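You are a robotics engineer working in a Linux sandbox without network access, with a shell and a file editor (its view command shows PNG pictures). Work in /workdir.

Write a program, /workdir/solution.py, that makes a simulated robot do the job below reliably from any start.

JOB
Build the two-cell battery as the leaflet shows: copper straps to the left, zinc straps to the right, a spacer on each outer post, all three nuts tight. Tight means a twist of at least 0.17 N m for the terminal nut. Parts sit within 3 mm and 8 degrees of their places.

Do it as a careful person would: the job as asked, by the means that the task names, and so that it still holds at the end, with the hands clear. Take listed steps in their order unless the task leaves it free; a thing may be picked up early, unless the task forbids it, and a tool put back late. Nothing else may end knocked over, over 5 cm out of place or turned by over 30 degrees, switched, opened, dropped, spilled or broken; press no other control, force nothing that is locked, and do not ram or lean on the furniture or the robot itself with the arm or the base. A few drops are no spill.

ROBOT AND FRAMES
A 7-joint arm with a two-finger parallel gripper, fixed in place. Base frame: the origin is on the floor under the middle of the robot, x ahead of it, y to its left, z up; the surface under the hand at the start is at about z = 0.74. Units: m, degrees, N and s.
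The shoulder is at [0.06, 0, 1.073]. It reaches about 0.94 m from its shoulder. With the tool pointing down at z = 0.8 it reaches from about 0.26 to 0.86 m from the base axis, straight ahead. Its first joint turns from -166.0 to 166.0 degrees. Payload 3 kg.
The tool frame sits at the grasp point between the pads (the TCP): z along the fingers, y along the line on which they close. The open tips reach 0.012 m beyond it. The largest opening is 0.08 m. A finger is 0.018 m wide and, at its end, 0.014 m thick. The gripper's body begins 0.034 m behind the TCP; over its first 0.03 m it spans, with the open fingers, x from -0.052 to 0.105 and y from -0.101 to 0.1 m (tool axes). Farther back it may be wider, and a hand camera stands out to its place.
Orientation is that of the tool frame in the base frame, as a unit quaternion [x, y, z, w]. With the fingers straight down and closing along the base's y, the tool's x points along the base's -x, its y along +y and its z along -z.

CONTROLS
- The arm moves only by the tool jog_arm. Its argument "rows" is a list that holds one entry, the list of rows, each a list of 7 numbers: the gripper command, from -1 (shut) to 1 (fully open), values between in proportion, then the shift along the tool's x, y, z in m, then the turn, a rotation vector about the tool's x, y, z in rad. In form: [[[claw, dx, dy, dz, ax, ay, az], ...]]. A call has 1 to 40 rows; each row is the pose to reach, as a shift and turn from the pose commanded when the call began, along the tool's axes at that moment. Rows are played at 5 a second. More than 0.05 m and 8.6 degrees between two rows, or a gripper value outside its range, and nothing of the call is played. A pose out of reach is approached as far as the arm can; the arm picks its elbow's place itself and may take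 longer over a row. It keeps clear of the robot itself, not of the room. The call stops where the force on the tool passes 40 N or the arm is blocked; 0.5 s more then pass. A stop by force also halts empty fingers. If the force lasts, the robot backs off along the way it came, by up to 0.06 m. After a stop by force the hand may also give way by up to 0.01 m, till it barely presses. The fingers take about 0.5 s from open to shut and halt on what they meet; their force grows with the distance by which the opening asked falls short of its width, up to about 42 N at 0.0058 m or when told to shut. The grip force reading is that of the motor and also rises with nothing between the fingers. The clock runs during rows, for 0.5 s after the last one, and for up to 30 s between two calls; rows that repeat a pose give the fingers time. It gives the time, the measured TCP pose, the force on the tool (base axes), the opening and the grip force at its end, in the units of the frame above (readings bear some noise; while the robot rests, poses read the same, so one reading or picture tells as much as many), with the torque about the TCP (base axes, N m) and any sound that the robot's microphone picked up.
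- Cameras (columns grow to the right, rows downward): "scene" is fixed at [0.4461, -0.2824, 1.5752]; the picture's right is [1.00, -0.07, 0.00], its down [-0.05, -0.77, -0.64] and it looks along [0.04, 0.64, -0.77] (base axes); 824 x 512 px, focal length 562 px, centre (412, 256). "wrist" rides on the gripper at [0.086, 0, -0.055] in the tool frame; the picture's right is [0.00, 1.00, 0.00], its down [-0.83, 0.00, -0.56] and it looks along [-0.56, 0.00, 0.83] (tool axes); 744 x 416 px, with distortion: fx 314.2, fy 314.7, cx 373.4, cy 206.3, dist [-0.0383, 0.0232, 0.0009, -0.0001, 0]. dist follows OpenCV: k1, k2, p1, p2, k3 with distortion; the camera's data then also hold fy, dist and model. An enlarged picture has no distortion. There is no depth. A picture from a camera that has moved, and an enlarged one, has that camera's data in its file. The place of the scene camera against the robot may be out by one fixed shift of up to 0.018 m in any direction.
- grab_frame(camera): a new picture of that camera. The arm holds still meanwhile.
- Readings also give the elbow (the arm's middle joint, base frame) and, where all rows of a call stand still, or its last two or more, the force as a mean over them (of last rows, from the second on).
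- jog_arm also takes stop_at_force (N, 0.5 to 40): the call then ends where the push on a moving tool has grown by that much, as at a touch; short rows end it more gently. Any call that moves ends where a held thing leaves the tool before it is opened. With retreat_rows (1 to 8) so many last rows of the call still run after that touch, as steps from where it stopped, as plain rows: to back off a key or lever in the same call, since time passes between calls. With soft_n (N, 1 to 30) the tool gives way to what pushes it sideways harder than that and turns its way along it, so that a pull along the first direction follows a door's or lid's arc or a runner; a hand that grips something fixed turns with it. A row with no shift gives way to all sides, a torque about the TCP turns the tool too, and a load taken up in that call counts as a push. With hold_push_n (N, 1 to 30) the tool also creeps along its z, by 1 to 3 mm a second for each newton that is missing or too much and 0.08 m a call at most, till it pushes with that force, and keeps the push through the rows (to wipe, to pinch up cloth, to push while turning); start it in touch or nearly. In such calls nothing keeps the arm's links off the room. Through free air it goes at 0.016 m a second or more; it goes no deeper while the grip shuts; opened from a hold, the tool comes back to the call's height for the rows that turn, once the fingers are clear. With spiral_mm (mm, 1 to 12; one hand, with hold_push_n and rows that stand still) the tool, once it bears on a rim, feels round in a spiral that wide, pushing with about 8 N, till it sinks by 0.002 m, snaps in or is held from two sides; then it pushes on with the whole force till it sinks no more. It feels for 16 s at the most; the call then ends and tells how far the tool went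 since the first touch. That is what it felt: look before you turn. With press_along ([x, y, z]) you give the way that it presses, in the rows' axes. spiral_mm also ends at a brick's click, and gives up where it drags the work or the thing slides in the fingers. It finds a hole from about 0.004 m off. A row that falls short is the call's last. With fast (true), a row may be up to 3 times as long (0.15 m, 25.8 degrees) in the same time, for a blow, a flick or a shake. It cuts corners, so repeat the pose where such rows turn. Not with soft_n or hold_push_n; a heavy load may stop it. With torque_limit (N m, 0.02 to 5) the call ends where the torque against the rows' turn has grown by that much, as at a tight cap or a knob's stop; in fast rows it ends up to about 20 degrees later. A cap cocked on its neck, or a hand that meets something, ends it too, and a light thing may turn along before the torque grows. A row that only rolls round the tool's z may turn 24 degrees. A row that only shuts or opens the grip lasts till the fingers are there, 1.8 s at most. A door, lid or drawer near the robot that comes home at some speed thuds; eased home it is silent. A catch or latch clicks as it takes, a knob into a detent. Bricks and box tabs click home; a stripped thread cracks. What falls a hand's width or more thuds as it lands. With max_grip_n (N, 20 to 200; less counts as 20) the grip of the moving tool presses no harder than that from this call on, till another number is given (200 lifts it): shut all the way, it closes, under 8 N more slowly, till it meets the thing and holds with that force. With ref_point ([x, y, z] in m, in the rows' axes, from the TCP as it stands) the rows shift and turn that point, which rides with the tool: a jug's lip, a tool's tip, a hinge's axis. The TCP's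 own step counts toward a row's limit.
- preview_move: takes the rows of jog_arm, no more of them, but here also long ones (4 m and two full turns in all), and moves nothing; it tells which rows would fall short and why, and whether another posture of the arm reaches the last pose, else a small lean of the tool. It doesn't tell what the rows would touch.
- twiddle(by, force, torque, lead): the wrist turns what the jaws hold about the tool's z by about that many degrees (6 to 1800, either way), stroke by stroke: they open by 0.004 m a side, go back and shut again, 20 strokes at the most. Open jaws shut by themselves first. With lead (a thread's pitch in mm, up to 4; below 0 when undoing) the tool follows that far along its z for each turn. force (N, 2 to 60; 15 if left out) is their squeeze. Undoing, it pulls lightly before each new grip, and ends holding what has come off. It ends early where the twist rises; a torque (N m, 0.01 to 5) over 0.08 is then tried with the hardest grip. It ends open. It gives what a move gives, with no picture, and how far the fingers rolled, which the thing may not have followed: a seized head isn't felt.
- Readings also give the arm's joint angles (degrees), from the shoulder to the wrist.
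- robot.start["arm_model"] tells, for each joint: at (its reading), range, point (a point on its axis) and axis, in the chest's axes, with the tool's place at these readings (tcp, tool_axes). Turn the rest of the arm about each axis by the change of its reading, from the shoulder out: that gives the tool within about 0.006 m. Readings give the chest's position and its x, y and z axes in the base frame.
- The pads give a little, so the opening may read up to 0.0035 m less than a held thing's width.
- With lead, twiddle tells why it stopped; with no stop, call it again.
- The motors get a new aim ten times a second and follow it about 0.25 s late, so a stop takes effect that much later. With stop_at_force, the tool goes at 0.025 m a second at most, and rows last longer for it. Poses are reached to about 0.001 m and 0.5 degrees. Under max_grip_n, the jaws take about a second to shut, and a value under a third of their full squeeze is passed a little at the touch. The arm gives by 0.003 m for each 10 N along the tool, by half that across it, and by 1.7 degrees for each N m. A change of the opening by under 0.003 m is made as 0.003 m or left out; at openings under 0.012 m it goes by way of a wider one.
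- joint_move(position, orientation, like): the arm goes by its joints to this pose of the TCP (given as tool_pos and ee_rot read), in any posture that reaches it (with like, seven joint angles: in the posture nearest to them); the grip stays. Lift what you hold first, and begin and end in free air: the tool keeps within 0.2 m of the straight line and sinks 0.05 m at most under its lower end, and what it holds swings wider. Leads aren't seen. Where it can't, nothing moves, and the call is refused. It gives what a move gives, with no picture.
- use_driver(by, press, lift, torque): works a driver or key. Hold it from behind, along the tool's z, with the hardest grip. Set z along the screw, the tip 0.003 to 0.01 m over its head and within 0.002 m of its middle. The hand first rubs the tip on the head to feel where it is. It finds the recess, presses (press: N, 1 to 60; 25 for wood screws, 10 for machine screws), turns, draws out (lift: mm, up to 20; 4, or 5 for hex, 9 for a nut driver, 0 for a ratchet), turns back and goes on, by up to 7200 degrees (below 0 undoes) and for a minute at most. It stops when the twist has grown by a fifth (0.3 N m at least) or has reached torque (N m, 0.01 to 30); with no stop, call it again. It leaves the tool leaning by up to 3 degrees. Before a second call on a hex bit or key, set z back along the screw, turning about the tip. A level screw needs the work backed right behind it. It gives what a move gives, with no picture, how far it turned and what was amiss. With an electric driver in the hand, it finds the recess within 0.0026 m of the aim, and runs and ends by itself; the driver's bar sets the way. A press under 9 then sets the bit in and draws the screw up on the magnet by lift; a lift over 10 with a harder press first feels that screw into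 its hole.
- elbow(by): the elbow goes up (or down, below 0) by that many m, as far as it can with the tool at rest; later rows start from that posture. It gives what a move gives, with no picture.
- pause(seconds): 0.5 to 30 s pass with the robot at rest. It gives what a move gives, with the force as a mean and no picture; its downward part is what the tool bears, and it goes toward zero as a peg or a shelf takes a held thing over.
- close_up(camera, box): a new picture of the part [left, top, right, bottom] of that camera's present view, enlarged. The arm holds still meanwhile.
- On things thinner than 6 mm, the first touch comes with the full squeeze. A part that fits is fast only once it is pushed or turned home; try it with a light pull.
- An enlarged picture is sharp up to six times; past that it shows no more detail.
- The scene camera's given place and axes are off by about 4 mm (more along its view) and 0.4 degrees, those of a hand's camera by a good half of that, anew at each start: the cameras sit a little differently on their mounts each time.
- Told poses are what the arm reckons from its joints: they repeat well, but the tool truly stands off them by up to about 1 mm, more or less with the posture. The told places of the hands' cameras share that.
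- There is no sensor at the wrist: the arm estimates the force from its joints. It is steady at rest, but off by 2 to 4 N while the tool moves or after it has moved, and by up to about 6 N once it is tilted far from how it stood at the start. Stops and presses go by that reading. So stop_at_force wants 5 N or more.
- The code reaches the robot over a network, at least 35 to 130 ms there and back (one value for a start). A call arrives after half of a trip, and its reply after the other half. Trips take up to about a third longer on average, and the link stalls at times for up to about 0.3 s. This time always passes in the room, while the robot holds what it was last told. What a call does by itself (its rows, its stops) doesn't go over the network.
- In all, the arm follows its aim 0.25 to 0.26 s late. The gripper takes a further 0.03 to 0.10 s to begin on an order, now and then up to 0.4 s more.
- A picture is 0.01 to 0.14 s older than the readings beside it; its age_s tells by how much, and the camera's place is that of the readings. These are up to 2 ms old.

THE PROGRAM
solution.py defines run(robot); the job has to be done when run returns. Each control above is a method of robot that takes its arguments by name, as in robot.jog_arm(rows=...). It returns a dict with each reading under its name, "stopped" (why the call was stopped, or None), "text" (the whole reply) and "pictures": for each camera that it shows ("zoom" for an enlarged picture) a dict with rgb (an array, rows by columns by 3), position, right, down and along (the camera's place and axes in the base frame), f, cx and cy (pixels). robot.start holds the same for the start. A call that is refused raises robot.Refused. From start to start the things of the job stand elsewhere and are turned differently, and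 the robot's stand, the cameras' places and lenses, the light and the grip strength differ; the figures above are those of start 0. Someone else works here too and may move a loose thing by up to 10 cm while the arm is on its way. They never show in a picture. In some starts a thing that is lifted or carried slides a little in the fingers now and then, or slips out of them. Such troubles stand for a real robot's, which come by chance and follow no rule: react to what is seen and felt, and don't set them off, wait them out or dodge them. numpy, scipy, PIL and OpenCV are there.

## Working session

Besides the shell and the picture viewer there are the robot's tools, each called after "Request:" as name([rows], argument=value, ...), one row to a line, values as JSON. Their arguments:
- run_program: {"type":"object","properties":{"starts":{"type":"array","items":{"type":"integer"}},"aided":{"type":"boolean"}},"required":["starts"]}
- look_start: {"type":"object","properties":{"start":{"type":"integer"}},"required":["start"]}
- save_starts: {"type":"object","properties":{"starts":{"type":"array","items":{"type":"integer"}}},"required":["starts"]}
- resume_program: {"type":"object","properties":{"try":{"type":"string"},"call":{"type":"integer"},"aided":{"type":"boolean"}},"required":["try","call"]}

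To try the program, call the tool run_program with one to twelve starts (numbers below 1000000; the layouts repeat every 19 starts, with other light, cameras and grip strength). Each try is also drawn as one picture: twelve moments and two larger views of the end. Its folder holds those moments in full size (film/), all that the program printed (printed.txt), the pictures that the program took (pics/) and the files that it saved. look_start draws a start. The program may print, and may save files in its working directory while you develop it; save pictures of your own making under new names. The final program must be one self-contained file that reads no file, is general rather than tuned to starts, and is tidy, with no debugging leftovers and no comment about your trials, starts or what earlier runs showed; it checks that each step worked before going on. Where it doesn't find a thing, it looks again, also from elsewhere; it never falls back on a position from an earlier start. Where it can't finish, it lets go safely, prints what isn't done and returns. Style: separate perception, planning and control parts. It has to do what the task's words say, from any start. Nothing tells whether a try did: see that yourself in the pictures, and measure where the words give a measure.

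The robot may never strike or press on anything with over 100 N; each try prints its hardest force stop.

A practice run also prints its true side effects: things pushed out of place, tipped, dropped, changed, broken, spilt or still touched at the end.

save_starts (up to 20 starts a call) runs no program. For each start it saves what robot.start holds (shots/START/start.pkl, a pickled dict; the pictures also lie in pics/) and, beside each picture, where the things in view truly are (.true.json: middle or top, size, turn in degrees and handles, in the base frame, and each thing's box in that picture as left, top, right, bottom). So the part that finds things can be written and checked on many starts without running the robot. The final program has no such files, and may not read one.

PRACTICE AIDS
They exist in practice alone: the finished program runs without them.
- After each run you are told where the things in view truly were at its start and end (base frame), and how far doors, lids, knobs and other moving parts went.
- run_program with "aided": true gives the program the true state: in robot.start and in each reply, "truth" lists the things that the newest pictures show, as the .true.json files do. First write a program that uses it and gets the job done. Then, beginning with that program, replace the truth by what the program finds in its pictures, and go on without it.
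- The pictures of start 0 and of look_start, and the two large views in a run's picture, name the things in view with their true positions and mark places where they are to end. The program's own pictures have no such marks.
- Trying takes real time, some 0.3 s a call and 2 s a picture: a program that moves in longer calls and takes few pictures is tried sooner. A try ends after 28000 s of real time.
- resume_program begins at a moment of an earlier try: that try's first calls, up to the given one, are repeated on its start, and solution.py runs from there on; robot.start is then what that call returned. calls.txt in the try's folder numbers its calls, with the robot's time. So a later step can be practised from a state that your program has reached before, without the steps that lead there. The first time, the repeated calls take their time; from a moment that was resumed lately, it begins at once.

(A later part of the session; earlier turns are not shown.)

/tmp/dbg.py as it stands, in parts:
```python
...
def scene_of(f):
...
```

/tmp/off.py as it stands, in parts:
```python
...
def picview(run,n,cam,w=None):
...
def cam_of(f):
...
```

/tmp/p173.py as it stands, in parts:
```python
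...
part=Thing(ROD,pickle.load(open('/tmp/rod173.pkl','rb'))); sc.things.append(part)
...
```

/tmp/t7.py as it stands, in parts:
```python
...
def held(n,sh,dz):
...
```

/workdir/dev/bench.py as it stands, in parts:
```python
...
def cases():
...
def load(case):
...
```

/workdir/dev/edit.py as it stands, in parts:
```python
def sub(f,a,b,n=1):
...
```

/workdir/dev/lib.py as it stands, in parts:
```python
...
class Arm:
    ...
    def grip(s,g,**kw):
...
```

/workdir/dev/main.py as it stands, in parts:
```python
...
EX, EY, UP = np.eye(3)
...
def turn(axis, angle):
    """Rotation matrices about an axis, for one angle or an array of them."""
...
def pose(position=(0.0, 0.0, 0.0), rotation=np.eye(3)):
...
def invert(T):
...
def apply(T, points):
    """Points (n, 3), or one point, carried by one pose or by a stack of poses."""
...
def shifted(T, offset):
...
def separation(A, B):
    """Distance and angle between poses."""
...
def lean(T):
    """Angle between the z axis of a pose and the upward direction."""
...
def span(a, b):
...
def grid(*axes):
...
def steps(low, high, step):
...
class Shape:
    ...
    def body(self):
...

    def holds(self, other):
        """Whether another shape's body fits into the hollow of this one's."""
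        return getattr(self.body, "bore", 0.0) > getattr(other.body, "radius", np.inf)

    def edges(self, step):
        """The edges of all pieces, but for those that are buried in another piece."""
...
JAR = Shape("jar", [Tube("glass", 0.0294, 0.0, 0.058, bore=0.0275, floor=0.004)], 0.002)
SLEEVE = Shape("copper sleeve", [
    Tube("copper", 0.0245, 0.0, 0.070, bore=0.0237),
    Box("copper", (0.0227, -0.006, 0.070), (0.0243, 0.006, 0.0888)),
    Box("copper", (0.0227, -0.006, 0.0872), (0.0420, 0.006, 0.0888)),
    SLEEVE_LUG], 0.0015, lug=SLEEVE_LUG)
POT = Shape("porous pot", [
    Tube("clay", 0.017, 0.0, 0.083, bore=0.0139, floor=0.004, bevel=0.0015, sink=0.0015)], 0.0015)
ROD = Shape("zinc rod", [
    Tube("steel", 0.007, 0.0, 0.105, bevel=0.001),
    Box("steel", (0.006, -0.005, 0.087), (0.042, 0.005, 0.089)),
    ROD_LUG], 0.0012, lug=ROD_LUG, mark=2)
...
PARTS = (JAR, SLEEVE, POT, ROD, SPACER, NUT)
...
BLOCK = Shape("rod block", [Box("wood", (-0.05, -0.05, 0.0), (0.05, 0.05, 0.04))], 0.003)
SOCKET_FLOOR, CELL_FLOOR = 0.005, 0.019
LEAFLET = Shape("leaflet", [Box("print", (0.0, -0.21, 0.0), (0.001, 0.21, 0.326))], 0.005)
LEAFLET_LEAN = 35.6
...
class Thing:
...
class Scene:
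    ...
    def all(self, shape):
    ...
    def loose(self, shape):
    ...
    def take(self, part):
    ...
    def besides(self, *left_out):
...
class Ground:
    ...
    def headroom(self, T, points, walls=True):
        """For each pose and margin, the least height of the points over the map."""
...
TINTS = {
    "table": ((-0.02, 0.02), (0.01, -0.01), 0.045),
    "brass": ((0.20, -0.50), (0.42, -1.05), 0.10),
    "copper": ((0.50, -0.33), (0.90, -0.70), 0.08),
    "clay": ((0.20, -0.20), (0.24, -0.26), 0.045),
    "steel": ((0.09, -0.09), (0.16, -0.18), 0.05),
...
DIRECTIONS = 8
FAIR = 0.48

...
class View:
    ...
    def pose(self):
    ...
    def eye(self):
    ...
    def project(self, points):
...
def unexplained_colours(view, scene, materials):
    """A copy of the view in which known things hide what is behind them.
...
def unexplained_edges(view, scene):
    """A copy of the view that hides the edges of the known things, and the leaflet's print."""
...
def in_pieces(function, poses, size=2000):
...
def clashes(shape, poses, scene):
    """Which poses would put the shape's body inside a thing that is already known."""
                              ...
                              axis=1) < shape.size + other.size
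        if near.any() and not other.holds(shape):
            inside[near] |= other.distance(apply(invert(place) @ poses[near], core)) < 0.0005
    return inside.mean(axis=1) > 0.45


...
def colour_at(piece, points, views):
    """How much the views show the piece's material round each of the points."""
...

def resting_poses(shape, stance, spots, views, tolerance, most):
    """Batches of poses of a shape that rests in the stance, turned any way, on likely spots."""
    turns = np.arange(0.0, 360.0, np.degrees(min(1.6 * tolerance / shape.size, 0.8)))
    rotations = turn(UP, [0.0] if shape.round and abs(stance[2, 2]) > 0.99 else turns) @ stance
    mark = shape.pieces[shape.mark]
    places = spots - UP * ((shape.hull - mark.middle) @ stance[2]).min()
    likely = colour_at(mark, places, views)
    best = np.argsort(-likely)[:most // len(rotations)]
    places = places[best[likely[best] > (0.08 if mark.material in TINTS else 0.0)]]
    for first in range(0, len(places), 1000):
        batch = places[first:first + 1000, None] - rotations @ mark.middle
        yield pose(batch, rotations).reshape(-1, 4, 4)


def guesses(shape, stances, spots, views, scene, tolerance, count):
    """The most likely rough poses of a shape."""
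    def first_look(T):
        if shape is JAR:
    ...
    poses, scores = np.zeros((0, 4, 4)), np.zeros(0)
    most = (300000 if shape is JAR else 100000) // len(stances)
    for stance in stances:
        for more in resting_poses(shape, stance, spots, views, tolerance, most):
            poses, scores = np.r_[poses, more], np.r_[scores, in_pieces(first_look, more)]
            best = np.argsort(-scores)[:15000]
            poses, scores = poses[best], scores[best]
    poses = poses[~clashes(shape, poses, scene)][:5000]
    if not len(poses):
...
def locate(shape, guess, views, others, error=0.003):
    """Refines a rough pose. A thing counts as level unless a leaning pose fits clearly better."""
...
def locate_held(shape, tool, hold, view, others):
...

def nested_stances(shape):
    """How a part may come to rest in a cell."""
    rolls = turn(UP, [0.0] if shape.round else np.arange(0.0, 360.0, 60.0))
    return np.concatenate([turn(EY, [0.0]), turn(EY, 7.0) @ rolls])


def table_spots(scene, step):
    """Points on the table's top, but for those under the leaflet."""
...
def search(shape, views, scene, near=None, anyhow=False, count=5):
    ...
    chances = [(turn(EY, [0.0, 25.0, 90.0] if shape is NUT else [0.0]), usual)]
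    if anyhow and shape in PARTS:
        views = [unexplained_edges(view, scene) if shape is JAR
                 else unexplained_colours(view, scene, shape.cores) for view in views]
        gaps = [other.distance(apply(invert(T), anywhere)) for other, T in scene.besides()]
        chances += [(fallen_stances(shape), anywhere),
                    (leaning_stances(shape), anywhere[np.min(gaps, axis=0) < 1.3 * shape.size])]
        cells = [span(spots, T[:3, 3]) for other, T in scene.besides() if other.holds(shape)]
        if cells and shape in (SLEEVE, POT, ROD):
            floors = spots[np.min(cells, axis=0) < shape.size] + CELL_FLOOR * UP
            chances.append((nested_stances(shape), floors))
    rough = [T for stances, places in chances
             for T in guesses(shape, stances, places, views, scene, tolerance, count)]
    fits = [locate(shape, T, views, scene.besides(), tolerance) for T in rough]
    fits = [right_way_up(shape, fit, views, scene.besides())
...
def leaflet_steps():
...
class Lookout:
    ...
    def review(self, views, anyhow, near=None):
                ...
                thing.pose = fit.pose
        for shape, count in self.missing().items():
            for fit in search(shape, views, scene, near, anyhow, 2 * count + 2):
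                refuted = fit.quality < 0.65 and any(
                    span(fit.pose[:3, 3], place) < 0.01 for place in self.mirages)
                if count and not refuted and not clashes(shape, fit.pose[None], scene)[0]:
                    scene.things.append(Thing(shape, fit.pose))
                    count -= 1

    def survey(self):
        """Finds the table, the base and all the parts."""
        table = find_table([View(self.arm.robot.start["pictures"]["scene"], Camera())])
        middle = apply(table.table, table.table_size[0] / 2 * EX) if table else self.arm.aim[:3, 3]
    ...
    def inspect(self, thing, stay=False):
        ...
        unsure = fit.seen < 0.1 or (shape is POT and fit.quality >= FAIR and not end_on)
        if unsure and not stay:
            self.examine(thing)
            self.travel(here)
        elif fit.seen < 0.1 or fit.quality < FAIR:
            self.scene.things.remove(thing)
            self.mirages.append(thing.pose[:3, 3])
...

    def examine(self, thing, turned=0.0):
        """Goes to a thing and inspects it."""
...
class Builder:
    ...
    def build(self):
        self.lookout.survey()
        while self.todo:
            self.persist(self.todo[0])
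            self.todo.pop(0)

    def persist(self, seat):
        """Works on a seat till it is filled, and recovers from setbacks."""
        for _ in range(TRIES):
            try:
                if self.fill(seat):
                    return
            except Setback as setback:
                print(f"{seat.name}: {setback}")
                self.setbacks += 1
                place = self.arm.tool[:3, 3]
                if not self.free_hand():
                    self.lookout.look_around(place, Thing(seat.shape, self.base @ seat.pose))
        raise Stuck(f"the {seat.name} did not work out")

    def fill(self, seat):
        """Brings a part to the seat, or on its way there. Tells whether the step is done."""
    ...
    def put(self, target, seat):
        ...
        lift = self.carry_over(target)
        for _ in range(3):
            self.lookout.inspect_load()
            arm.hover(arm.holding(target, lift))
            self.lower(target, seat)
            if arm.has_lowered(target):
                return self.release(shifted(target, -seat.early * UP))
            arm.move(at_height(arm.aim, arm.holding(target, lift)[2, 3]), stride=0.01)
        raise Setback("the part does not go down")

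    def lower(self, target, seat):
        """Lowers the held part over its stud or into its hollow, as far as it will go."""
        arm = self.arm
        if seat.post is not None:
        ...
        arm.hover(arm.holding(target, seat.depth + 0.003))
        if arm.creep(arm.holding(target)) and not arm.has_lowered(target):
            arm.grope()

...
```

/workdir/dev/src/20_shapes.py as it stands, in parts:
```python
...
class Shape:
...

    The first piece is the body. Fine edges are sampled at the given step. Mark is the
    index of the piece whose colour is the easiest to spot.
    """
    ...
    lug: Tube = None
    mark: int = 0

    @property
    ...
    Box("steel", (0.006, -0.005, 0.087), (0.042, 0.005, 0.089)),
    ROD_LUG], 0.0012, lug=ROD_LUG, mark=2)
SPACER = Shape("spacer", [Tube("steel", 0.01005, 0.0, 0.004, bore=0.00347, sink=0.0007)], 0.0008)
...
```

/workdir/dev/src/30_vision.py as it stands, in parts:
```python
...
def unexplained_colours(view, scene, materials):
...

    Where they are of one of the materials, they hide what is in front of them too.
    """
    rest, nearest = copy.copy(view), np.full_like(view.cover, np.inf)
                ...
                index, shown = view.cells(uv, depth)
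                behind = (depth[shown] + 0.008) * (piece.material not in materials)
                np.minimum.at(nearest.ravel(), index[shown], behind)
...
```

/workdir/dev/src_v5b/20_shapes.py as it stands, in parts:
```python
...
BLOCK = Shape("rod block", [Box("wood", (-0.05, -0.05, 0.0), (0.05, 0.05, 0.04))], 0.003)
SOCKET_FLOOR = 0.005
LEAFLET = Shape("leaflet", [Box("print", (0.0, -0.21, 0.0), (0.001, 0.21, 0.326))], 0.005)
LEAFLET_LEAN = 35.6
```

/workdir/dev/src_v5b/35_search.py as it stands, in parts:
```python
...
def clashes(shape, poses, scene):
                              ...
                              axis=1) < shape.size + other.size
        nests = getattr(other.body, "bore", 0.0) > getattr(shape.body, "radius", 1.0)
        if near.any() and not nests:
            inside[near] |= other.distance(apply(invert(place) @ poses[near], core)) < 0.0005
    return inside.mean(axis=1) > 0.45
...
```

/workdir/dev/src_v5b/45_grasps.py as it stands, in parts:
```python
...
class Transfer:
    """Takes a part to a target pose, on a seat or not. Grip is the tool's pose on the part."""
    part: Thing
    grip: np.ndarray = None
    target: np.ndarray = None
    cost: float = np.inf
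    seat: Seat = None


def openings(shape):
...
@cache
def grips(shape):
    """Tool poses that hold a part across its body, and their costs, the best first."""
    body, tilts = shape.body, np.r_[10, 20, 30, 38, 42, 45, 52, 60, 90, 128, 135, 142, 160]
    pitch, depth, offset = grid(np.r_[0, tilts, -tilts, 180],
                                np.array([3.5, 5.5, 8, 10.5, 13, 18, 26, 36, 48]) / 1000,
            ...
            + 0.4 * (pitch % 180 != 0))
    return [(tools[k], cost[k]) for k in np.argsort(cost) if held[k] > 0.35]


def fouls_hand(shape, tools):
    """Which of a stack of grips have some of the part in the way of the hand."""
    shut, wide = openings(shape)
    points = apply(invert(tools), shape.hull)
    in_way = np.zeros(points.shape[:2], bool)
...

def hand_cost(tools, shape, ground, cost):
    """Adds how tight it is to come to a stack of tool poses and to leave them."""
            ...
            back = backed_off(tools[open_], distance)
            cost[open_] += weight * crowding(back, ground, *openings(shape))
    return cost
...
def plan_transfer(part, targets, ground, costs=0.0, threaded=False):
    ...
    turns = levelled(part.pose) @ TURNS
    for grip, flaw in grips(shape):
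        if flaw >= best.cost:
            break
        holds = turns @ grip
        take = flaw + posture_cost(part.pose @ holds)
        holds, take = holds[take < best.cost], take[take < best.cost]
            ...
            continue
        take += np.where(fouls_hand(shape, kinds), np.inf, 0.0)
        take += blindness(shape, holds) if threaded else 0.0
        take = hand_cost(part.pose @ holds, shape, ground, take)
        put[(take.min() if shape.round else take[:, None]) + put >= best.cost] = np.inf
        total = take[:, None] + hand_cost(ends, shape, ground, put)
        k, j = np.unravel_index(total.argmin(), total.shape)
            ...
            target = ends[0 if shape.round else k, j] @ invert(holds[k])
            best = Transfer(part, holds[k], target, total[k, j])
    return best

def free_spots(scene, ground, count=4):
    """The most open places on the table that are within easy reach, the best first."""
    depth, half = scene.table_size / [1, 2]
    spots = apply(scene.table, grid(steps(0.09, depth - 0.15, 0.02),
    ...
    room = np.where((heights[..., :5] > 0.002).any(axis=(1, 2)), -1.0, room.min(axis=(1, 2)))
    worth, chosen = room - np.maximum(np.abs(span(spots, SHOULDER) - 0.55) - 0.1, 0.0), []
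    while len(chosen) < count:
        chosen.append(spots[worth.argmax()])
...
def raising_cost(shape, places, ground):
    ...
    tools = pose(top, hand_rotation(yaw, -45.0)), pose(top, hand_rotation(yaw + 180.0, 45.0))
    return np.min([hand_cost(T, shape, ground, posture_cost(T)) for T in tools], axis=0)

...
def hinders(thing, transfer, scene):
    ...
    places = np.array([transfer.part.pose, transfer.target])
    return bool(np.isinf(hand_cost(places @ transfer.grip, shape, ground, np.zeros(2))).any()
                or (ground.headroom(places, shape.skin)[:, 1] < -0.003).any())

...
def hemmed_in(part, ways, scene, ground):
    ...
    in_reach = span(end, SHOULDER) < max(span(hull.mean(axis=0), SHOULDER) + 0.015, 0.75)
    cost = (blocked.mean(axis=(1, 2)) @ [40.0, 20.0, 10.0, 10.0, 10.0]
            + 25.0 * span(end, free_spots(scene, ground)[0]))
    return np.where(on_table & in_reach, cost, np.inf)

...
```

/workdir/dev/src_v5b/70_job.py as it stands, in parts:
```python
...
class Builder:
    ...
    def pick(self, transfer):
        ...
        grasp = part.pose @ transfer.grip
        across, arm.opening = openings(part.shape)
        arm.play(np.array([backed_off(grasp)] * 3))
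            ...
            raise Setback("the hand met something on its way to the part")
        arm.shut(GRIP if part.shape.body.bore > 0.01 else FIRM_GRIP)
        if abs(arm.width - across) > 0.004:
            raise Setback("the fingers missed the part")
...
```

View /tmp/h.png

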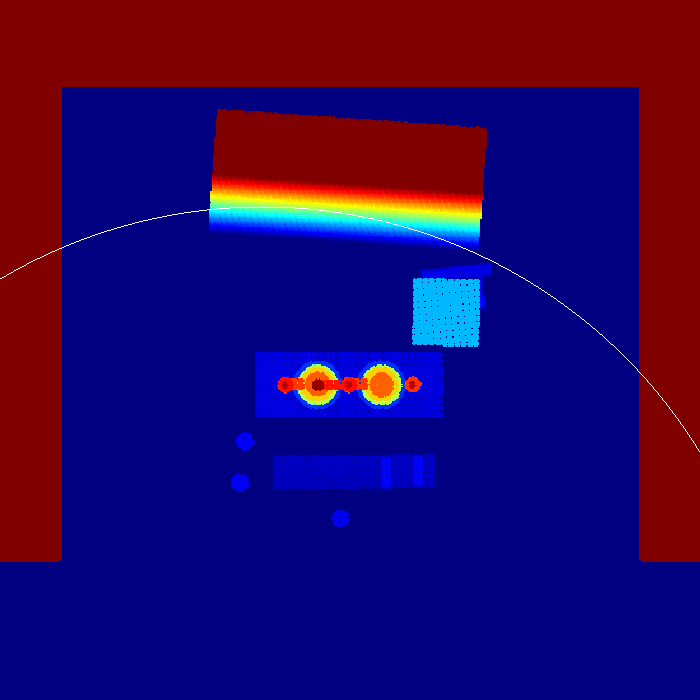

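```bash
cd /workdir/dev && python - <<'E'
from edit import sub
sub('35_search.py','''def resting_poses(shape, stance, spots, views, tolerance, most):
    """Batches of poses of a shape that rests in the stance, turned any way, on likely spots."""
    turns = np.arange(0.0, 360.0, np.degrees(min(1.6 * tolerance / shape.size, 0.8)))
    rotations = turn(UP, [0.0] if shape.round and abs(stance[2, 2]) > 0.99 else turns) @ stance
    mark = shape.pieces[shape.mark]
    places = spots - UP * ((shape.hull - mark.middle) @ stance[2]).min()
    likely = colour_at(mark, places, views)
    best = np.argsort(-likely)[:most // len(rotations)]
    places = places[best[likely[best] > (0.08 if mark.material in TINTS else 0.0)]]
    for first in range(0, len(places), 1000):
        batch = places[first:first + 1000, None] - rotations @ mark.middle
        yield pose(batch, rotations).reshape(-1, 4, 4)


def guesses(shape, stances, spots, views, scene, tolerance, count):
    """The most likely rough poses of a shape."""
''','''def turned_any_way(shape, stance, tolerance):
    turns = np.arange(0.0, 360.0, np.degrees(min(1.6 * tolerance / shape.size, 0.8)))
    return turn(UP, [0.0] if shape.round and abs(stance[2, 2]) > 0.99 else turns) @ stance


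def resting_poses(shape, stances, spots, views, tolerance):
    """Batches of poses of a shape that rests in one of the stances, on likely spots."""
    mark, most = shape.pieces[shape.mark], (300000 if shape is JAR else 100000) // len(stances)
    for stance in stances:
        rotations = turned_any_way(shape, stance, tolerance)
        places = spots - UP * ((shape.hull - mark.middle) @ stance[2]).min()
        likely = colour_at(mark, places, views)
        best = np.argsort(-likely)[:most // len(rotations)]
        places = places[best[likely[best] > (0.08 if mark.material in TINTS else 0.0)]]
        for first in range(0, len(places), 1000):
            batch = places[first:first + 1000, None] - rotations @ mark.middle
            yield pose(batch, rotations).reshape(-1, 4, 4)


def nested_poses(shape, scene, tolerance):
    """Batches of poses of a part that has come to rest in a jar, and may lean there."""
    ticks = steps(-0.012, 0.012, 1.4 * tolerance)
    feet = grid(ticks, ticks, [JAR.body.floor + 0.003])
    feet = feet[span(feet, 0.0) < JAR.body.bore - shape.body.radius]
    rolls = turn(UP, [0.0] if shape.round else np.arange(0.0, 360.0, 60.0))
    for jar, stance in itertools.product(scene.all(JAR), [np.eye(3), *turn(EY, 7.0) @ rolls]):
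        rotations = turned_any_way(shape, stance, tolerance)
        yield pose(jar.pose[:3, 3] + feet[:, None], rotations).reshape(-1, 4, 4)


def guesses(shape, batches, views, scene, tolerance, count):
    """The most likely of some batches of rough poses."""
''')
sub('35_search.py','''    most = (300000 if shape is JAR else 100000) // len(stances)
    for stance in stances:
        for more in resting_poses(shape, stance, spots, views, tolerance, most):
            poses, scores = np.r_[poses, more], np.r_[scores, in_pieces(first_look, more)]
            best = np.argsort(-scores)[:15000]
            poses, scores = poses[best], scores[best]
''','''    for more in batches:
        poses, scores = np.r_[poses, more], np.r_[scores, in_pieces(first_look, more)]
        best = np.argsort(-scores)[:15000]
        poses, scores = poses[best], scores[best]
''')
sub('35_search.py','''

def nested_stances(shape):
    """How a part may come to rest in a cell."""
    rolls = turn(UP, [0.0] if shape.round else np.arange(0.0, 360.0, 60.0))
    return np.concatenate([turn(EY, [0.0]), turn(EY, 7.0) @ rolls])
''','')
sub('35_search.py','''    if anyhow and shape in PARTS:
        views = [unexplained_edges(view, scene) if shape is JAR
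                 else unexplained_colours(view, scene, shape.cores) for view in views]
''','''    fresh = views
    if anyhow and shape is JAR:
        fresh = views = [unexplained_edges(view, scene) for view in views]
    elif anyhow:
        fresh = [unexplained_colours(view, scene, shape.cores) for view in views]
    if anyhow and shape in PARTS:
''')
sub('35_search.py','''        cells = [span(spots, T[:3, 3]) for other, T in scene.besides() if other.holds(shape)]
        if cells and shape in (SLEEVE, POT, ROD):
            floors = spots[np.min(cells, axis=0) < shape.size] + CELL_FLOOR * UP
            chances.append((nested_stances(shape), floors))
    rough = [T for stances, places in chances
             for T in guesses(shape, stances, places, views, scene, tolerance, count)]
''','''    kinds = [resting_poses(shape, *chance, fresh, tolerance) for chance in chances]
    if anyhow and shape in (SLEEVE, POT, ROD):
        kinds.append(nested_poses(shape, scene, tolerance))
    rough = [T for kind in kinds for T in guesses(shape, kind, fresh, scene, tolerance, count)]
''')
sub('20_shapes.py','''SOCKET_FLOOR, CELL_FLOOR = 0.005, 0.019
''','''SOCKET_FLOOR = 0.005
''')
sub('20_shapes.py','''    def holds(self, other):
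        """Whether another shape's body fits into the hollow of this one's."""
        return getattr(self.body, "bore", 0.0) > getattr(other.body, "radius", np.inf)

''','')
sub('35_search.py','''        if near.any() and not other.holds(shape):
''','''        nests = getattr(other.body, "bore", 0.0) > getattr(shape.body, "radius", 1.0)
        if near.any() and not nests:
''')
E
grep -n -A6 "^def steps" main.py; python /tmp/c17x.py; python bench.py 0 1 29 35 36 111 8
```

```text
100:def steps(low, high, step):
101-    return np.linspace(low, high, int(np.ceil((high - low) / step - 1e-9)) + 1)
102-
103-
104-# ======================================================================================
105-# The shapes of the kit
106-# ======================================================================================
174
   0.76 1.51 [0.4661 0.4067 0.7611] lean 0 yaw -30 [0.4884 0.3935 0.8136] [False]
   0.76 1.54 [0.4675 0.4073 0.7611] lean 1 yaw -31 [0.4889 0.3937 0.8139] [False]
   0.74 1.54 [0.4666 0.4072 0.7605] lean 0 yaw -31 [0.4887 0.3937 0.8131] [False]
   0.54 1.64 [0.5075 0.3315 0.7605] lean 0 yaw 88 [0.5085 0.3573 0.813 ] [False]
   0.52 1.29 [0.5521 0.3552 0.7604] lean 0 yaw 148 [0.53   0.3688 0.8129] [False]
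  11s
close 0.8443304581224459 0.5907692307692308 [0.4662 0.4063 0.761 ] 0.07498624475592192 -30.607361541281957
173 ('231', '233')
   0.51 0.85 [0.734  0.3176 0.739 ] lean 84 yaw -132 [0.7548 0.263  0.7436] [False]
   0.5 0.86 [0.7321 0.3161 0.7452] lean 79 yaw -136 [0.7514 0.2628 0.76  ] [False]
  8s
173 ('235', '237', '239', '242', '244', '246')
   0.59 1.69 [0.7308 0.3148 0.7446] lean 88 yaw -129 [0.755  0.2615 0.7475] [False]
  17s
173 ('248', '250', '252', '255', '257', '259')
   0.49 1.57 [0.731  0.3154 0.7484] lean 92 yaw -130 [0.7549 0.2619 0.7497] [False]
  12s
173 ('262', '264', '266', '269', '271', '273')
  16s
8 /020_start63 nut v086 2 lost 1 WRONG 3s [([-0.178, -1.0, 0.007], 180)] q0.56 s0.5 e1000 l79
29 /021_start61 zinc_rod v059 2 lost 2 OK 9s [([0.547, 0.468, 0.813], 1), ([0.687, 0.466, 0.748], 90)] q0.79 s1.6 e0 l0 | q0.54 s1.6 e3 l89 | q0.61 s1.2 e53 l0
35 /021_start65 zinc_rod v060 2 lost 1 WRONG 7s [([0.825, 0.286, 0.756], 90)] q0.48 s0.6 e246 l0
36 /021_start65 zinc_rod v062 6 lost 1 none 17s [([0.825, 0.286, 0.756], 90)] 
111 030_start162 copper_sleeve v024 2 lost 1 WRONG 7s [([0.246, 0.703, 0.747], 90)] q0.68 s1.3 e10 l90 | q0.48 s0.6 e339 l58 | q0.55 s1.7 e21 l90
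```

```bash
cd /workdir/dev && python - <<'E'
from edit import sub
sub('35_search.py','''    fresh = views
    if anyhow and shape is JAR:
        fresh = views = [unexplained_edges(view, scene) for view in views]
    elif anyhow:
        fresh = [unexplained_colours(view, scene, shape.cores) for view in views]
    if anyhow and shape in PARTS:
''','''    if anyhow and shape in PARTS:
        views = [unexplained_edges(view, scene) if shape is JAR
                 else unexplained_colours(view, scene, shape.cores) for view in views]
''')
sub('35_search.py','*chance, fresh, tolerance','*chance, views, tolerance')
sub('35_search.py','guesses(shape, kind, fresh, scene','guesses(shape, kind, views, scene')
E
python /tmp/c17x.py; python bench.py 0 1 29 35 36; python - <<'E'
import sys; sys.path.insert(0,'/workdir/dev')
from bench import *
ims=[]
for k in (35,36):
    shape,scene,views,lost,near=load(cases()[k])
    for v in views:
        uv,d=v.project(np.array(lost[0]['centre']))
        if 0<uv[0]<744 and 0<uv[1]<416:
            im=cv2.copyMakeBorder(v.rgb[:,:,::-1],100,100,100,100,0); u,w=map(int,uv)
            ims.append(cv2.resize(im[w:w+200,u:u+200],None,fx=2.5,fy=2.5,interpolation=cv2.INTER_CUBIC))
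cv2.imwrite('/tmp/m.png',np.hstack(ims[:3]))
E
```

```text
174
   0.78 1.34 [0.4674 0.4072 0.7612] lean 1 yaw -31 [0.4889 0.3937 0.814 ] [False]
   0.78 1.34 [0.4672 0.4071 0.7611] lean 1 yaw -31 [0.4888 0.3936 0.8139] [False]
   0.77 1.34 [0.466  0.4067 0.7611] lean 0 yaw -31 [0.4883 0.3935 0.8137] [False]
   0.49 1.36 [0.5035 0.3902 0.7472] lean 24 yaw -36 [0.5043 0.3869 0.8057] [False]
   0.52 1.22 [0.5521 0.3553 0.7605] lean 0 yaw 149 [0.5299 0.3688 0.813 ] [False]
  10s
close 0.8441860707690886 0.5907692307692308 [0.4662 0.4063 0.761 ] 0.07568682059406963 -30.60881669433891
173 ('231', '233')
   0.59 0.76 [0.7319 0.3149 0.7473] lean 90 yaw -130 [0.7557 0.2614 0.7475] [False]
   0.48 0.94 [0.7302 0.314  0.7469] lean 79 yaw -128 [0.7547 0.2616 0.756 ] [False]
  8s
173 ('235', '237', '239', '242', '244', '246')
   0.63 1.56 [0.731  0.3149 0.7445] lean 88 yaw -129 [0.7552 0.2616 0.7476] [False]
  16s
173 ('248', '250', '252', '255', '257', '259')
   0.55 1.35 [0.7279 0.3119 0.7502] lean 92 yaw -129 [0.7523 0.2586 0.7509] [False]
  15s
173 ('262', '264', '266', '269', '271', '273')
   0.53 0.77 [0.7314 0.3149 0.7457] lean 89 yaw -130 [0.7551 0.2614 0.7483] [False]
  13s
29 /021_start61 zinc_rod v059 2 lost 2 OK 8s [([0.547, 0.468, 0.813], 1), ([0.687, 0.466, 0.748], 90)] q0.80 s0.9 e1 l0 | q0.62 s0.8 e53 l0
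35 /021_start65 zinc_rod v060 2 lost 1 none 6s [([0.825, 0.286, 0.756], 90)] 
36 /021_start65 zinc_rod v062 6 lost 1 none 16s [([0.825, 0.286, 0.756], 90)] 
```

View /tmp/m.png

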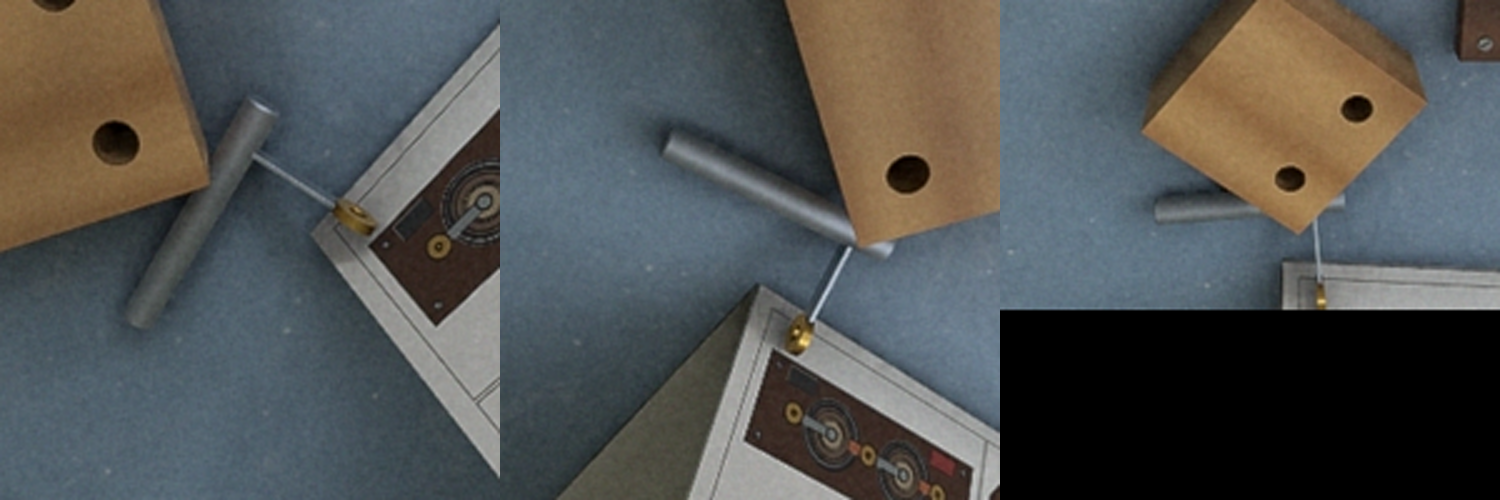

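```bash
cd /workdir/dev && python - <<'E'
from edit import sub
sub('20_shapes.py','''Fine edges are sampled at the given step. Mark is the
    index of the piece whose colour is the easiest to spot.''','''Fine edges are sampled at the given step. Marks are the
    indices of the pieces by whose colour it is spotted.''')
sub('20_shapes.py','    mark: int = 0\n','    marks: tuple = (0,)\n')
sub('20_shapes.py','lug=ROD_LUG, mark=2)','lug=ROD_LUG, marks=(2, 0))')
sub('35_search.py','''    mark, most = shape.pieces[shape.mark], (300000 if shape is JAR else 100000) // len(stances)
    for stance in stances:
''','''    most = (300000 if shape is JAR else 100000) // len(stances)
    for stance, mark in itertools.product(stances, [shape.pieces[k] for k in shape.marks]):
''')
sub('45_grasps.py','''def free_spots(scene, ground, count=4):
    """The most open places on the table that are within easy reach, the best first."""
''','''def openness(scene, ground):
    """Places on the table, and how much room each has, less what it lies out of easy reach."""
''')
sub('45_grasps.py','''    worth, chosen = room - np.maximum(np.abs(span(spots, SHOULDER) - 0.55) - 0.1, 0.0), []
    while''','''    return spots, room - np.maximum(np.abs(span(spots, SHOULDER) - 0.55) - 0.1, 0.0)


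def free_spots(scene, ground, count=4):
    """The most open places on the table, the best first."""
    (spots, worth), chosen = openness(scene, ground), []
    while''')
sub('45_grasps.py','''    cost = (blocked.mean(axis=(1, 2)) @ [40.0, 20.0, 10.0, 10.0, 10.0]
            + 25.0 * span(end, free_spots(scene, ground)[0]))
''','''    spots, worth = openness(scene, ground)
    cost = (blocked.mean(axis=(1, 2)) @ [40.0, 20.0, 10.0, 10.0, 10.0]
            + 25.0 * (span(end[:, None], spots) - 2.0 * worth).min(axis=1))
''')
E
python /tmp/p173.py; python bench.py 0 1 35 36; python /tmp/c17x.py
```

```text
[[-0.638 -0.02   0.77   0.732]
 [-0.769 -0.011 -0.639  0.315]
 [ 0.021 -1.    -0.008  0.747]
 [ 0.     0.     0.     1.   ]]
in block frame [[ 0.116 -0.006  0.993 -0.037]
 [-0.993 -0.023  0.116  0.057]
 [ 0.022 -1.    -0.009  0.008]
 [ 0.     0.     0.     1.   ]]
step None 18.71655035018921
push [0.734  0.3478 0.7602] [ 0.0255 -0.0442  0.    ] -59.99999999999992 0.0 local [-0.0263 -0.0133 -0.0194]
step None 17.804418802261353
push [0.8097 0.1768 0.7578] [-0.0132  0.0493  0.    ] 104.99999999999997 24.99999999999997 local [ 0.0447 -0.0104  0.1152]
step None 16.508583307266235
push [0.7424 0.3513 0.7607] [ 0.0255 -0.0442  0.    ] -59.99999999999992 0.0 local [-0.0263 -0.0138 -0.0195]
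step None 16.747981309890747
push [0.8168 0.1852 0.7603] [-0.0132  0.0493  0.    ] 104.99999999999997 0.0 local [ 0.0418 -0.0129  0.1111]
35 /021_start65 zinc_rod v060 2 lost 1 WRONG 9s [([0.825, 0.286, 0.756], 90)] q0.57 s1.0 e94 l91 | q0.52 s1.1 e79 l79 | q0.50 s1.0 e81 l91
36 /021_start65 zinc_rod v062 6 lost 1 WRONG 21s [([0.825, 0.286, 0.756], 90)] q0.50 s1.1 e95 l112
174
   0.78 1.34 [0.4674 0.4072 0.7612] lean 1 yaw -31 [0.4889 0.3937 0.814 ] [False]
   0.77 1.34 [0.466  0.4067 0.7611] lean 0 yaw -31 [0.4883 0.3935 0.8137] [False]
   0.53 0.95 [0.4639 0.4066 0.8683] lean 146 yaw 167 [0.4714 0.4048 0.8102] [False]
   0.49 1.36 [0.5035 0.3902 0.7472] lean 24 yaw -36 [0.5043 0.3869 0.8057] [False]
   0.52 1.22 [0.5521 0.3553 0.7605] lean 0 yaw 149 [0.5299 0.3688 0.813 ] [False]
  11s
close 0.8441860707690886 0.5907692307692308 [0.4662 0.4063 0.761 ] 0.07568682059406963 -30.60881669433891
173 ('231', '233')
   0.59 0.76 [0.7319 0.3149 0.7473] lean 90 yaw -130 [0.7557 0.2614 0.7475] [False]
   0.51 1.12 [0.7123 0.3558 0.8362] lean 150 yaw 37 [0.7326 0.3969 0.7997] [False]
   0.5 1.1 [0.6867 0.3968 0.8178] lean 112 yaw 1 [0.6862 0.4418 0.7803] [False]
  10s
173 ('235', '237', '239', '242', '244', '246')
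   0.63 1.56 [0.731  0.3149 0.7445] lean 88 yaw -129 [0.7552 0.2616 0.7476] [False]
   0.52 1.57 [0.7647 0.3121 0.7962] lean 113 yaw 24 [0.7687 0.3668 0.7758] [False]
   0.49 1.63 [0.711  0.3941 0.7782] lean 88 yaw 36 [0.7582 0.3635 0.762 ] [False]
   0.49 1.63 [0.7186 0.3726 0.7919] lean 114 yaw 54 [0.7729 0.3658 0.771 ] [False]
  21s
173 ('248', '250', '252', '255', '257', '259')
   0.55 1.35 [0.7279 0.3119 0.7502] lean 92 yaw -129 [0.7523 0.2586 0.7509] [False]
   0.49 0.81 [0.5424 0.6045 0.7502] lean 71 yaw -61 [0.5857 0.6236 0.7848] [False]
   0.5 0.78 [0.5424 0.6045 0.7502] lean 71 yaw -43 [0.5952 0.623  0.7676] [False]
  19s
173 ('262', '264', '266', '269', '271', '273')
   0.53 0.77 [0.7314 0.3149 0.7457] lean 89 yaw -130 [0.7551 0.2614 0.7483] [False]
   0.48 1.36 [0.6464 0.4649 0.7884] lean 119 yaw 51 [0.6986 0.4562 0.7632] [False]
  18s
```

```bash
cd /workdir/dev && grep -n "openings(\|hand_cost(\|fouls_hand(\|Transfer(" src/*.py | cut -c1-170 && python - <<'E'
from edit import sub
sub('30_vision.py','''    Where they are of one of the materials, they hide what is in front of them too.
''','''    Where they are printed or of one of the materials, they hide what is in front of them too.
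''')
sub('30_vision.py','(piece.material not in materials)','(piece.material not in ("print", *materials))')
f='45_grasps.py'
sub(f,'''    """Takes a part to a target pose, on a seat or not. Grip is the tool's pose on the part."""
    part: Thing
    grip: np.ndarray = None
''','''    """Takes a part to a target pose, on a seat or not.

    Grip is the tool's pose on the part, and jaws are the openings that go with it.
    """
    part: Thing
    grip: np.ndarray = None
    jaws: tuple = None
''')
sub(f,'''@cache
def grips(shape):
    """Tool poses that hold a part across its body, and their costs, the best first."""
''','''def body_grips(shape):
    """Ways to hold a part across its body."""
''')
sub(f,'''    return [(tools[k], cost[k]) for k in np.argsort(cost) if held[k] > 0.35]


def fouls_hand(shape, tools):
    """Which of a stack of grips have some of the part in the way of the hand."""
    shut, wide = openings(shape)
''','''    return [(cost[k], pose(), tools[k], openings(shape)) for k in np.flatnonzero(held > 0.35)]


def lug_grips(lug):
    """Ways to hold a part by the faces of its lug, for when its body is hard to get at."""
    jaws = lug.high - lug.low, lug.high - lug.low + 2 * FINGER_GAP
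    return [(DETOUR_COST + 200.0 * back, pose(lug.middle),
             backed_off(pose(rotation=turn(EY, 90.0) @ turn(UP, side)), back), jaws)
            for side in (90.0, -90.0) for back in (0.004, 0.009)]


@cache
def grips(shape):
    """Cost, centre, tool pose from there and jaws of the grips on a part, the best first."""
    return sorted(body_grips(shape) + (lug_grips(shape.lug) if shape.lug else []),
                  key=lambda grip: grip[0])


def fouls_hand(shape, tools, shut, wide):
    """Which of a stack of grips have some of the part in the way of the hand."""
''')
sub(f,'def hand_cost(tools, shape, ground, cost):','def hand_cost(tools, jaws, ground, cost):')
sub(f,'crowding(back, ground, *openings(shape))','crowding(back, ground, *jaws)')
sub(f,'''    for grip, flaw in grips(shape):
        if flaw >= best.cost:
            break
        holds = turns @ grip
''','''    for flaw, centre, grip, jaws in grips(shape):
        if flaw >= best.cost:
            break
        holds = centre @ turns @ grip
''')
sub(f,'fouls_hand(shape, kinds)','fouls_hand(shape, kinds, *jaws)')
sub(f,'hand_cost(part.pose @ holds, shape, ground, take)','hand_cost(part.pose @ holds, jaws, ground, take)')
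sub(f,'hand_cost(ends, shape, ground, put)','hand_cost(ends, jaws, ground, put)')
sub(f,'Transfer(part, holds[k], target, total[k, j])','Transfer(part, holds[k], jaws, target, total[k, j])')
sub(f,'''    return np.min([hand_cost(T, shape, ground, posture_cost(T)) for T in tools], axis=0)''',
'''    return np.min([hand_cost(T, openings(shape), ground, posture_cost(T)) for T in tools], axis=0)''')
sub(f,'''    return bool(np.isinf(hand_cost(places @ transfer.grip, shape, ground, np.zeros(2))).any()
                or (ground.headroom(places, shape.skin)[:, 1] < -0.003).any())''',
'''    tight = hand_cost(places @ transfer.grip, transfer.jaws, ground, np.zeros(2))
    return bool(np.isinf(tight).any() or (ground.headroom(places, shape.skin)[:, 1] < -0.003).any())''')
f='70_job.py'
sub(f,'across, arm.opening = openings(part.shape)','across, arm.opening = transfer.jaws')
sub(f,'''        arm.shut(GRIP if part.shape.body.bore > 0.01 else FIRM_GRIP)
        if abs(arm.width - across) > 0.004:''','''        arm.shut(GRIP if across > 0.03 else FIRM_GRIP)
        if abs(arm.width - across) > min(0.004, 0.6 * across):''')
E
sed -i 's/print(.step.,t and (/print("step",t and (t.jaws,/' /tmp/p173.py; python /tmp/p173.py;  python bench.py 0 1 35 36
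```

```text
src/45_grasps.py:67:def openings(shape):
src/45_grasps.py:94:def fouls_hand(shape, tools):
src/45_grasps.py:96:    shut, wide = openings(shape)
src/45_grasps.py:114:    for box in fingers(*[openings(shape)[0]] * 2):
src/45_grasps.py:120:def hand_cost(tools, shape, ground, cost):
src/45_grasps.py:129:            cost[open_] += weight * crowding(back, ground, *openings(shape))
src/45_grasps.py:143:    shape, best = part.shape, Transfer(part)
src/45_grasps.py:159:        take += np.where(fouls_hand(shape, kinds), np.inf, 0.0)
src/45_grasps.py:161:        take = hand_cost(part.pose @ holds, shape, ground, take)
src/45_grasps.py:163:        total = take[:, None] + hand_cost(ends, shape, ground, put)
src/45_grasps.py:167:            best = Transfer(part, holds[k], target, total[k, j])
src/45_grasps.py:204:    return np.min([hand_cost(T, shape, ground, posture_cost(T)) for T in tools], axis=0)
src/45_grasps.py:234:    best, parked = Transfer(part), False
src/45_grasps.py:255:    tips = ground.headroom(tools, finger_points(*openings(load.shape), 0.005))
src/45_grasps.py:277:    return bool(np.isinf(hand_cost(places @ transfer.grip, shape, ground, np.zeros(2))).any()
src/50_arm.py:153:        self.open(openings(NUT)[1])
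src/50_arm.py:166:            self.open(openings(NUT)[1])
src/70_job.py:107:        across, arm.opening = openings(part.shape)
src/70_job.py:169:        arm.open(openings(part.shape)[1])
src/70_job.py:213:        arm.opening = openings(NUT)[1]
[[-0.638 -0.02   0.77   0.732]
 [-0.769 -0.011 -0.639  0.315]
 [ 0.021 -1.    -0.008  0.747]
 [ 0.     0.     0.     1.   ]]
in block frame [[ 0.116 -0.006  0.993 -0.037]
 [-0.993 -0.023  0.116  0.057]
 [ 0.022 -1.    -0.009  0.008]
 [ 0.     0.     0.     1.   ]]
step None 18.327671766281128
push [0.734  0.3478 0.7602] [ 0.0255 -0.0442  0.    ] -59.99999999999992 0.0 local [-0.0263 -0.0133 -0.0194]
step ((0.0040000000000000036, 0.014000000000000004), np.float64(29.858373026581837), False, np.float64(89.99999999999999), np.float64(0.442281314965868)) 2.2448573112487793
35 /021_start65 zinc_rod v060 2 lost 1 none 7s [([0.825, 0.286, 0.756], 90)] 
36 /021_start65 zinc_rod v062 6 lost 1 OK 20s [([0.825, 0.286, 0.756], 90)] q0.48 s1.9 e3 l89
```

```bash
cd /workdir/dev && python - <<'E'
from edit import sub
f='70_job.py'
sub(f,'''        while self.todo:
            self.persist(self.todo[0])
            self.todo.pop(0)
''','''        while self.todo:
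            seat, setbacks = self.todo[0], self.setbacks
            self.persist(seat)
            self.todo.pop(0)
            if seat.shape is ROD and self.setbacks > setbacks:
                self.recheck_pot(seat)

    def recheck_pot(self, seat):
        """A rod that went astray may have shifted its pot. Then both have to go in anew."""
        place = (self.base @ seat.pose)[:3, 3]
        pot, rod = (min(self.scene.all(shape), key=lambda thing: span(thing.pose[:3, 3], place))
                    for shape in (POT, ROD))
        its_seats = [other for other in leaflet_steps() if sits(pot, other, self.base)]
        self.lookout.glance_at(pot)
        for other in its_seats:
            if not sits(pot, other, self.base):
                pot.settled = rod.settled = False
                self.todo[:0] = [other, seat]
''')
sub(f,'''                print(f"{seat.name}: {setback}")
                self.setbacks += 1
                place = self.arm.tool[:3, 3]
                if not self.free_hand():
                    self.lookout.look_around(place, Thing(seat.shape, self.base @ seat.pose))
''','''                print(f"{seat.name}: {setback}")
                place = self.arm.tool[:3, 3]
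                if not self.free_hand() or self.lookout.missing():
                    self.lookout.look_around(place, Thing(seat.shape, self.base @ seat.pose))
            self.setbacks += 1
''')
sub(f,'''        for _ in range(3):
            self.lookout.inspect_load()
            arm.hover(arm.holding(target, lift))
            self.lower(target, seat)
            if arm.has_lowered(target):
                return self.release(shifted(target, -seat.early * UP))
''','''        for wary in (True, True, False):
            self.lookout.inspect_load()
            arm.hover(arm.holding(target, lift))
            self.lower(target, seat, wary)
            if arm.has_lowered(target):
                return self.release(shifted(target, -seat.early * UP))
            self.setbacks += 1
''')
sub(f,'''    def lower(self, target, seat):
        """Lowers the held part over its stud or into its hollow, as far as it will go."""
''','''    def lower(self, target, seat, wary):
        """Lowers the held part over its stud or into its hollow, as far as it will go.

        A lug that misses its stud gives way too easily to be felt, so a wary try watches it.
        """
''')
sub(f,'''        if arm.creep(arm.holding(target)) and not arm.has_lowered(target):
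''','''        if wary and seat.shape.lug and seat.post is not None:
            if self.lookout.lug_has_moved():
                return
            arm.creep(arm.holding(target, seat.depth - 0.0035))
            if self.lookout.lug_has_moved():
                return
        if arm.creep(arm.holding(target)) and not arm.has_lowered(target):
''')
f='60_lookout.py'
sub(f,'''        for shape, count in self.missing().items():
            for fit in search(shape, views, scene, near, anyhow, 2 * count + 2):
                refuted = fit.quality < 0.65 and any(
                    span(fit.pose[:3, 3], place) < 0.01 for place in self.mirages)
                if count and not refuted and not clashes(shape, fit.pose[None], scene)[0]:
                    scene.things.append(Thing(shape, fit.pose))
                    count -= 1
''','''        for shape, count in self.missing().items():
            for fit in search(shape, views, scene, near, anyhow, 2 * count + 2):
                doubtful = fit.quality < SURE
                if (shape not in self.missing() or clashes(shape, fit.pose[None], scene)[0]
                        or doubtful and any(span(fit.pose[:3, 3], m) < 0.01 for m in self.mirages)):
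                    continue
                scene.things.append(Thing(shape, fit.pose))
                if doubtful and anyhow and shape in PARTS:
                    with suppress(Setback):
                        self.examine(scene.things[-1])
''')
sub('30_vision.py','FAIR = 0.48','FAIR, SURE = 0.48, 0.65')
sub(f,'''        if unsure and not stay:
            self.examine(thing)
            self.travel(here)
        elif fit.seen < 0.1 or fit.quality < FAIR:
''','''        twin = any(other is shape and separation(place, fit.pose)[0] < shape.body.radius / 2
                   for other, place in others)
        if unsure and not stay:
            self.examine(thing)
            self.travel(here)
        elif fit.seen < 0.1 or fit.quality < FAIR or twin:
''')
sub(f,'''    def examine(self, thing, turned=0.0):''','''    def glance_at(self, thing):
        """Follows a thing that may have been nudged. A poor view leaves it as it was."""
        view = self.arm.look(apply(thing.pose, thing.shape.hull))
        fit = locate(thing.shape, thing.pose, [view], self.scene.besides(thing))
        if fit.seen > 0.1 and fit.quality > FAIR:
            thing.pose = fit.pose

    def examine(self, thing, turned=0.0):''')
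s=open('src/'+f).read().rstrip('\n')
open('src/'+f,'w').write(s+'''

    def lug_has_moved(self):
        """Whether the held part's lug is seen to have left its place in the hand."""
        arm, load = self.arm, self.arm.load
        place, lug = arm.tool @ load.pose, load.shape.lug.middle
        view = arm.look(apply(place, load.shape.hull))
        fit = locate_held(load.shape, arm.tool, load.pose, view, self.scene.besides())
        shift = np.linalg.norm(apply(fit.pose, lug) - apply(place, lug))
        if fit.quality < FAIR or shift < 0.0015:
            return False
        load.pose = invert(arm.tool) @ fit.pose
        return True


''')
E
tail -c 200 src_v5b/60_lookout.py | cat -A | tail -4; python build.py; awk 'length>100{print FILENAME": "FNR}' main.py; python - <<'E'
import sys; sys.path.insert(0,'/tmp')
from off import *
sc=scene_of('032_start174/scene_149.pkl'); cam=cam_of('032_start174/v040.pkl')
rod=[r for r in sc.loose(ROD) if r.pose[0,3]>.6][0]; sc.take(rod)
v,tool=picview('031_start174','206',cam,.0136); hold=pose((0,0,0.0987),turn(EX,180))
hold=invert(tool)@locate_held(ROD,tool,hold,v,sc.besides()).pose
for n in('210','212','214','216'):
    v,tool=picview('033_start174',n,cam,.0136); f=locate_held(ROD,tool,hold,v,sc.besides())
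    print(n,f.quality,1000*(apply(f.pose,ROD.lug.middle)-apply(tool@hold,ROD.lug.middle)),lean(f.pose))
v=picview('031_start174','215',cam,.08)[0]
sc.things.append(Thing(ROD,pose((.4662,.4063,.761),turn(UP,-30.6))))
pot=min(sc.all(POT),key=lambda t:t.pose[0,3]); f=locate(POT,pot.pose,[v],sc.besides(pot)); print(pot.pose[:3,3],f.pose[:3,3],f.quality,f.seen,lean(f.pose))
E
```

```text
            return np.zeros(3)$
        return locate_post(post, view, [*self.scene.besides(self.base), (load.shape, fit.pose)])$
$
$
210 0.7854449443416284 [ 2.4254  2.4549 -1.1722] 0.7896486224639072
212 0.7785312450309274 [ 2.5242  2.4053 -0.5738] 1.4409280245343075
214 0.7948988776448188 [2.8249 2.3829 1.9116] 4.273950277711969
216 0.7783259122081222 [3.208  2.5674 5.1875] 8.086696824506584
[0.4593 0.4166 0.7572] [0.4624 0.4111 0.7573] 0.7467300582613845 0.6560636182902585 0.03175666017611897
```

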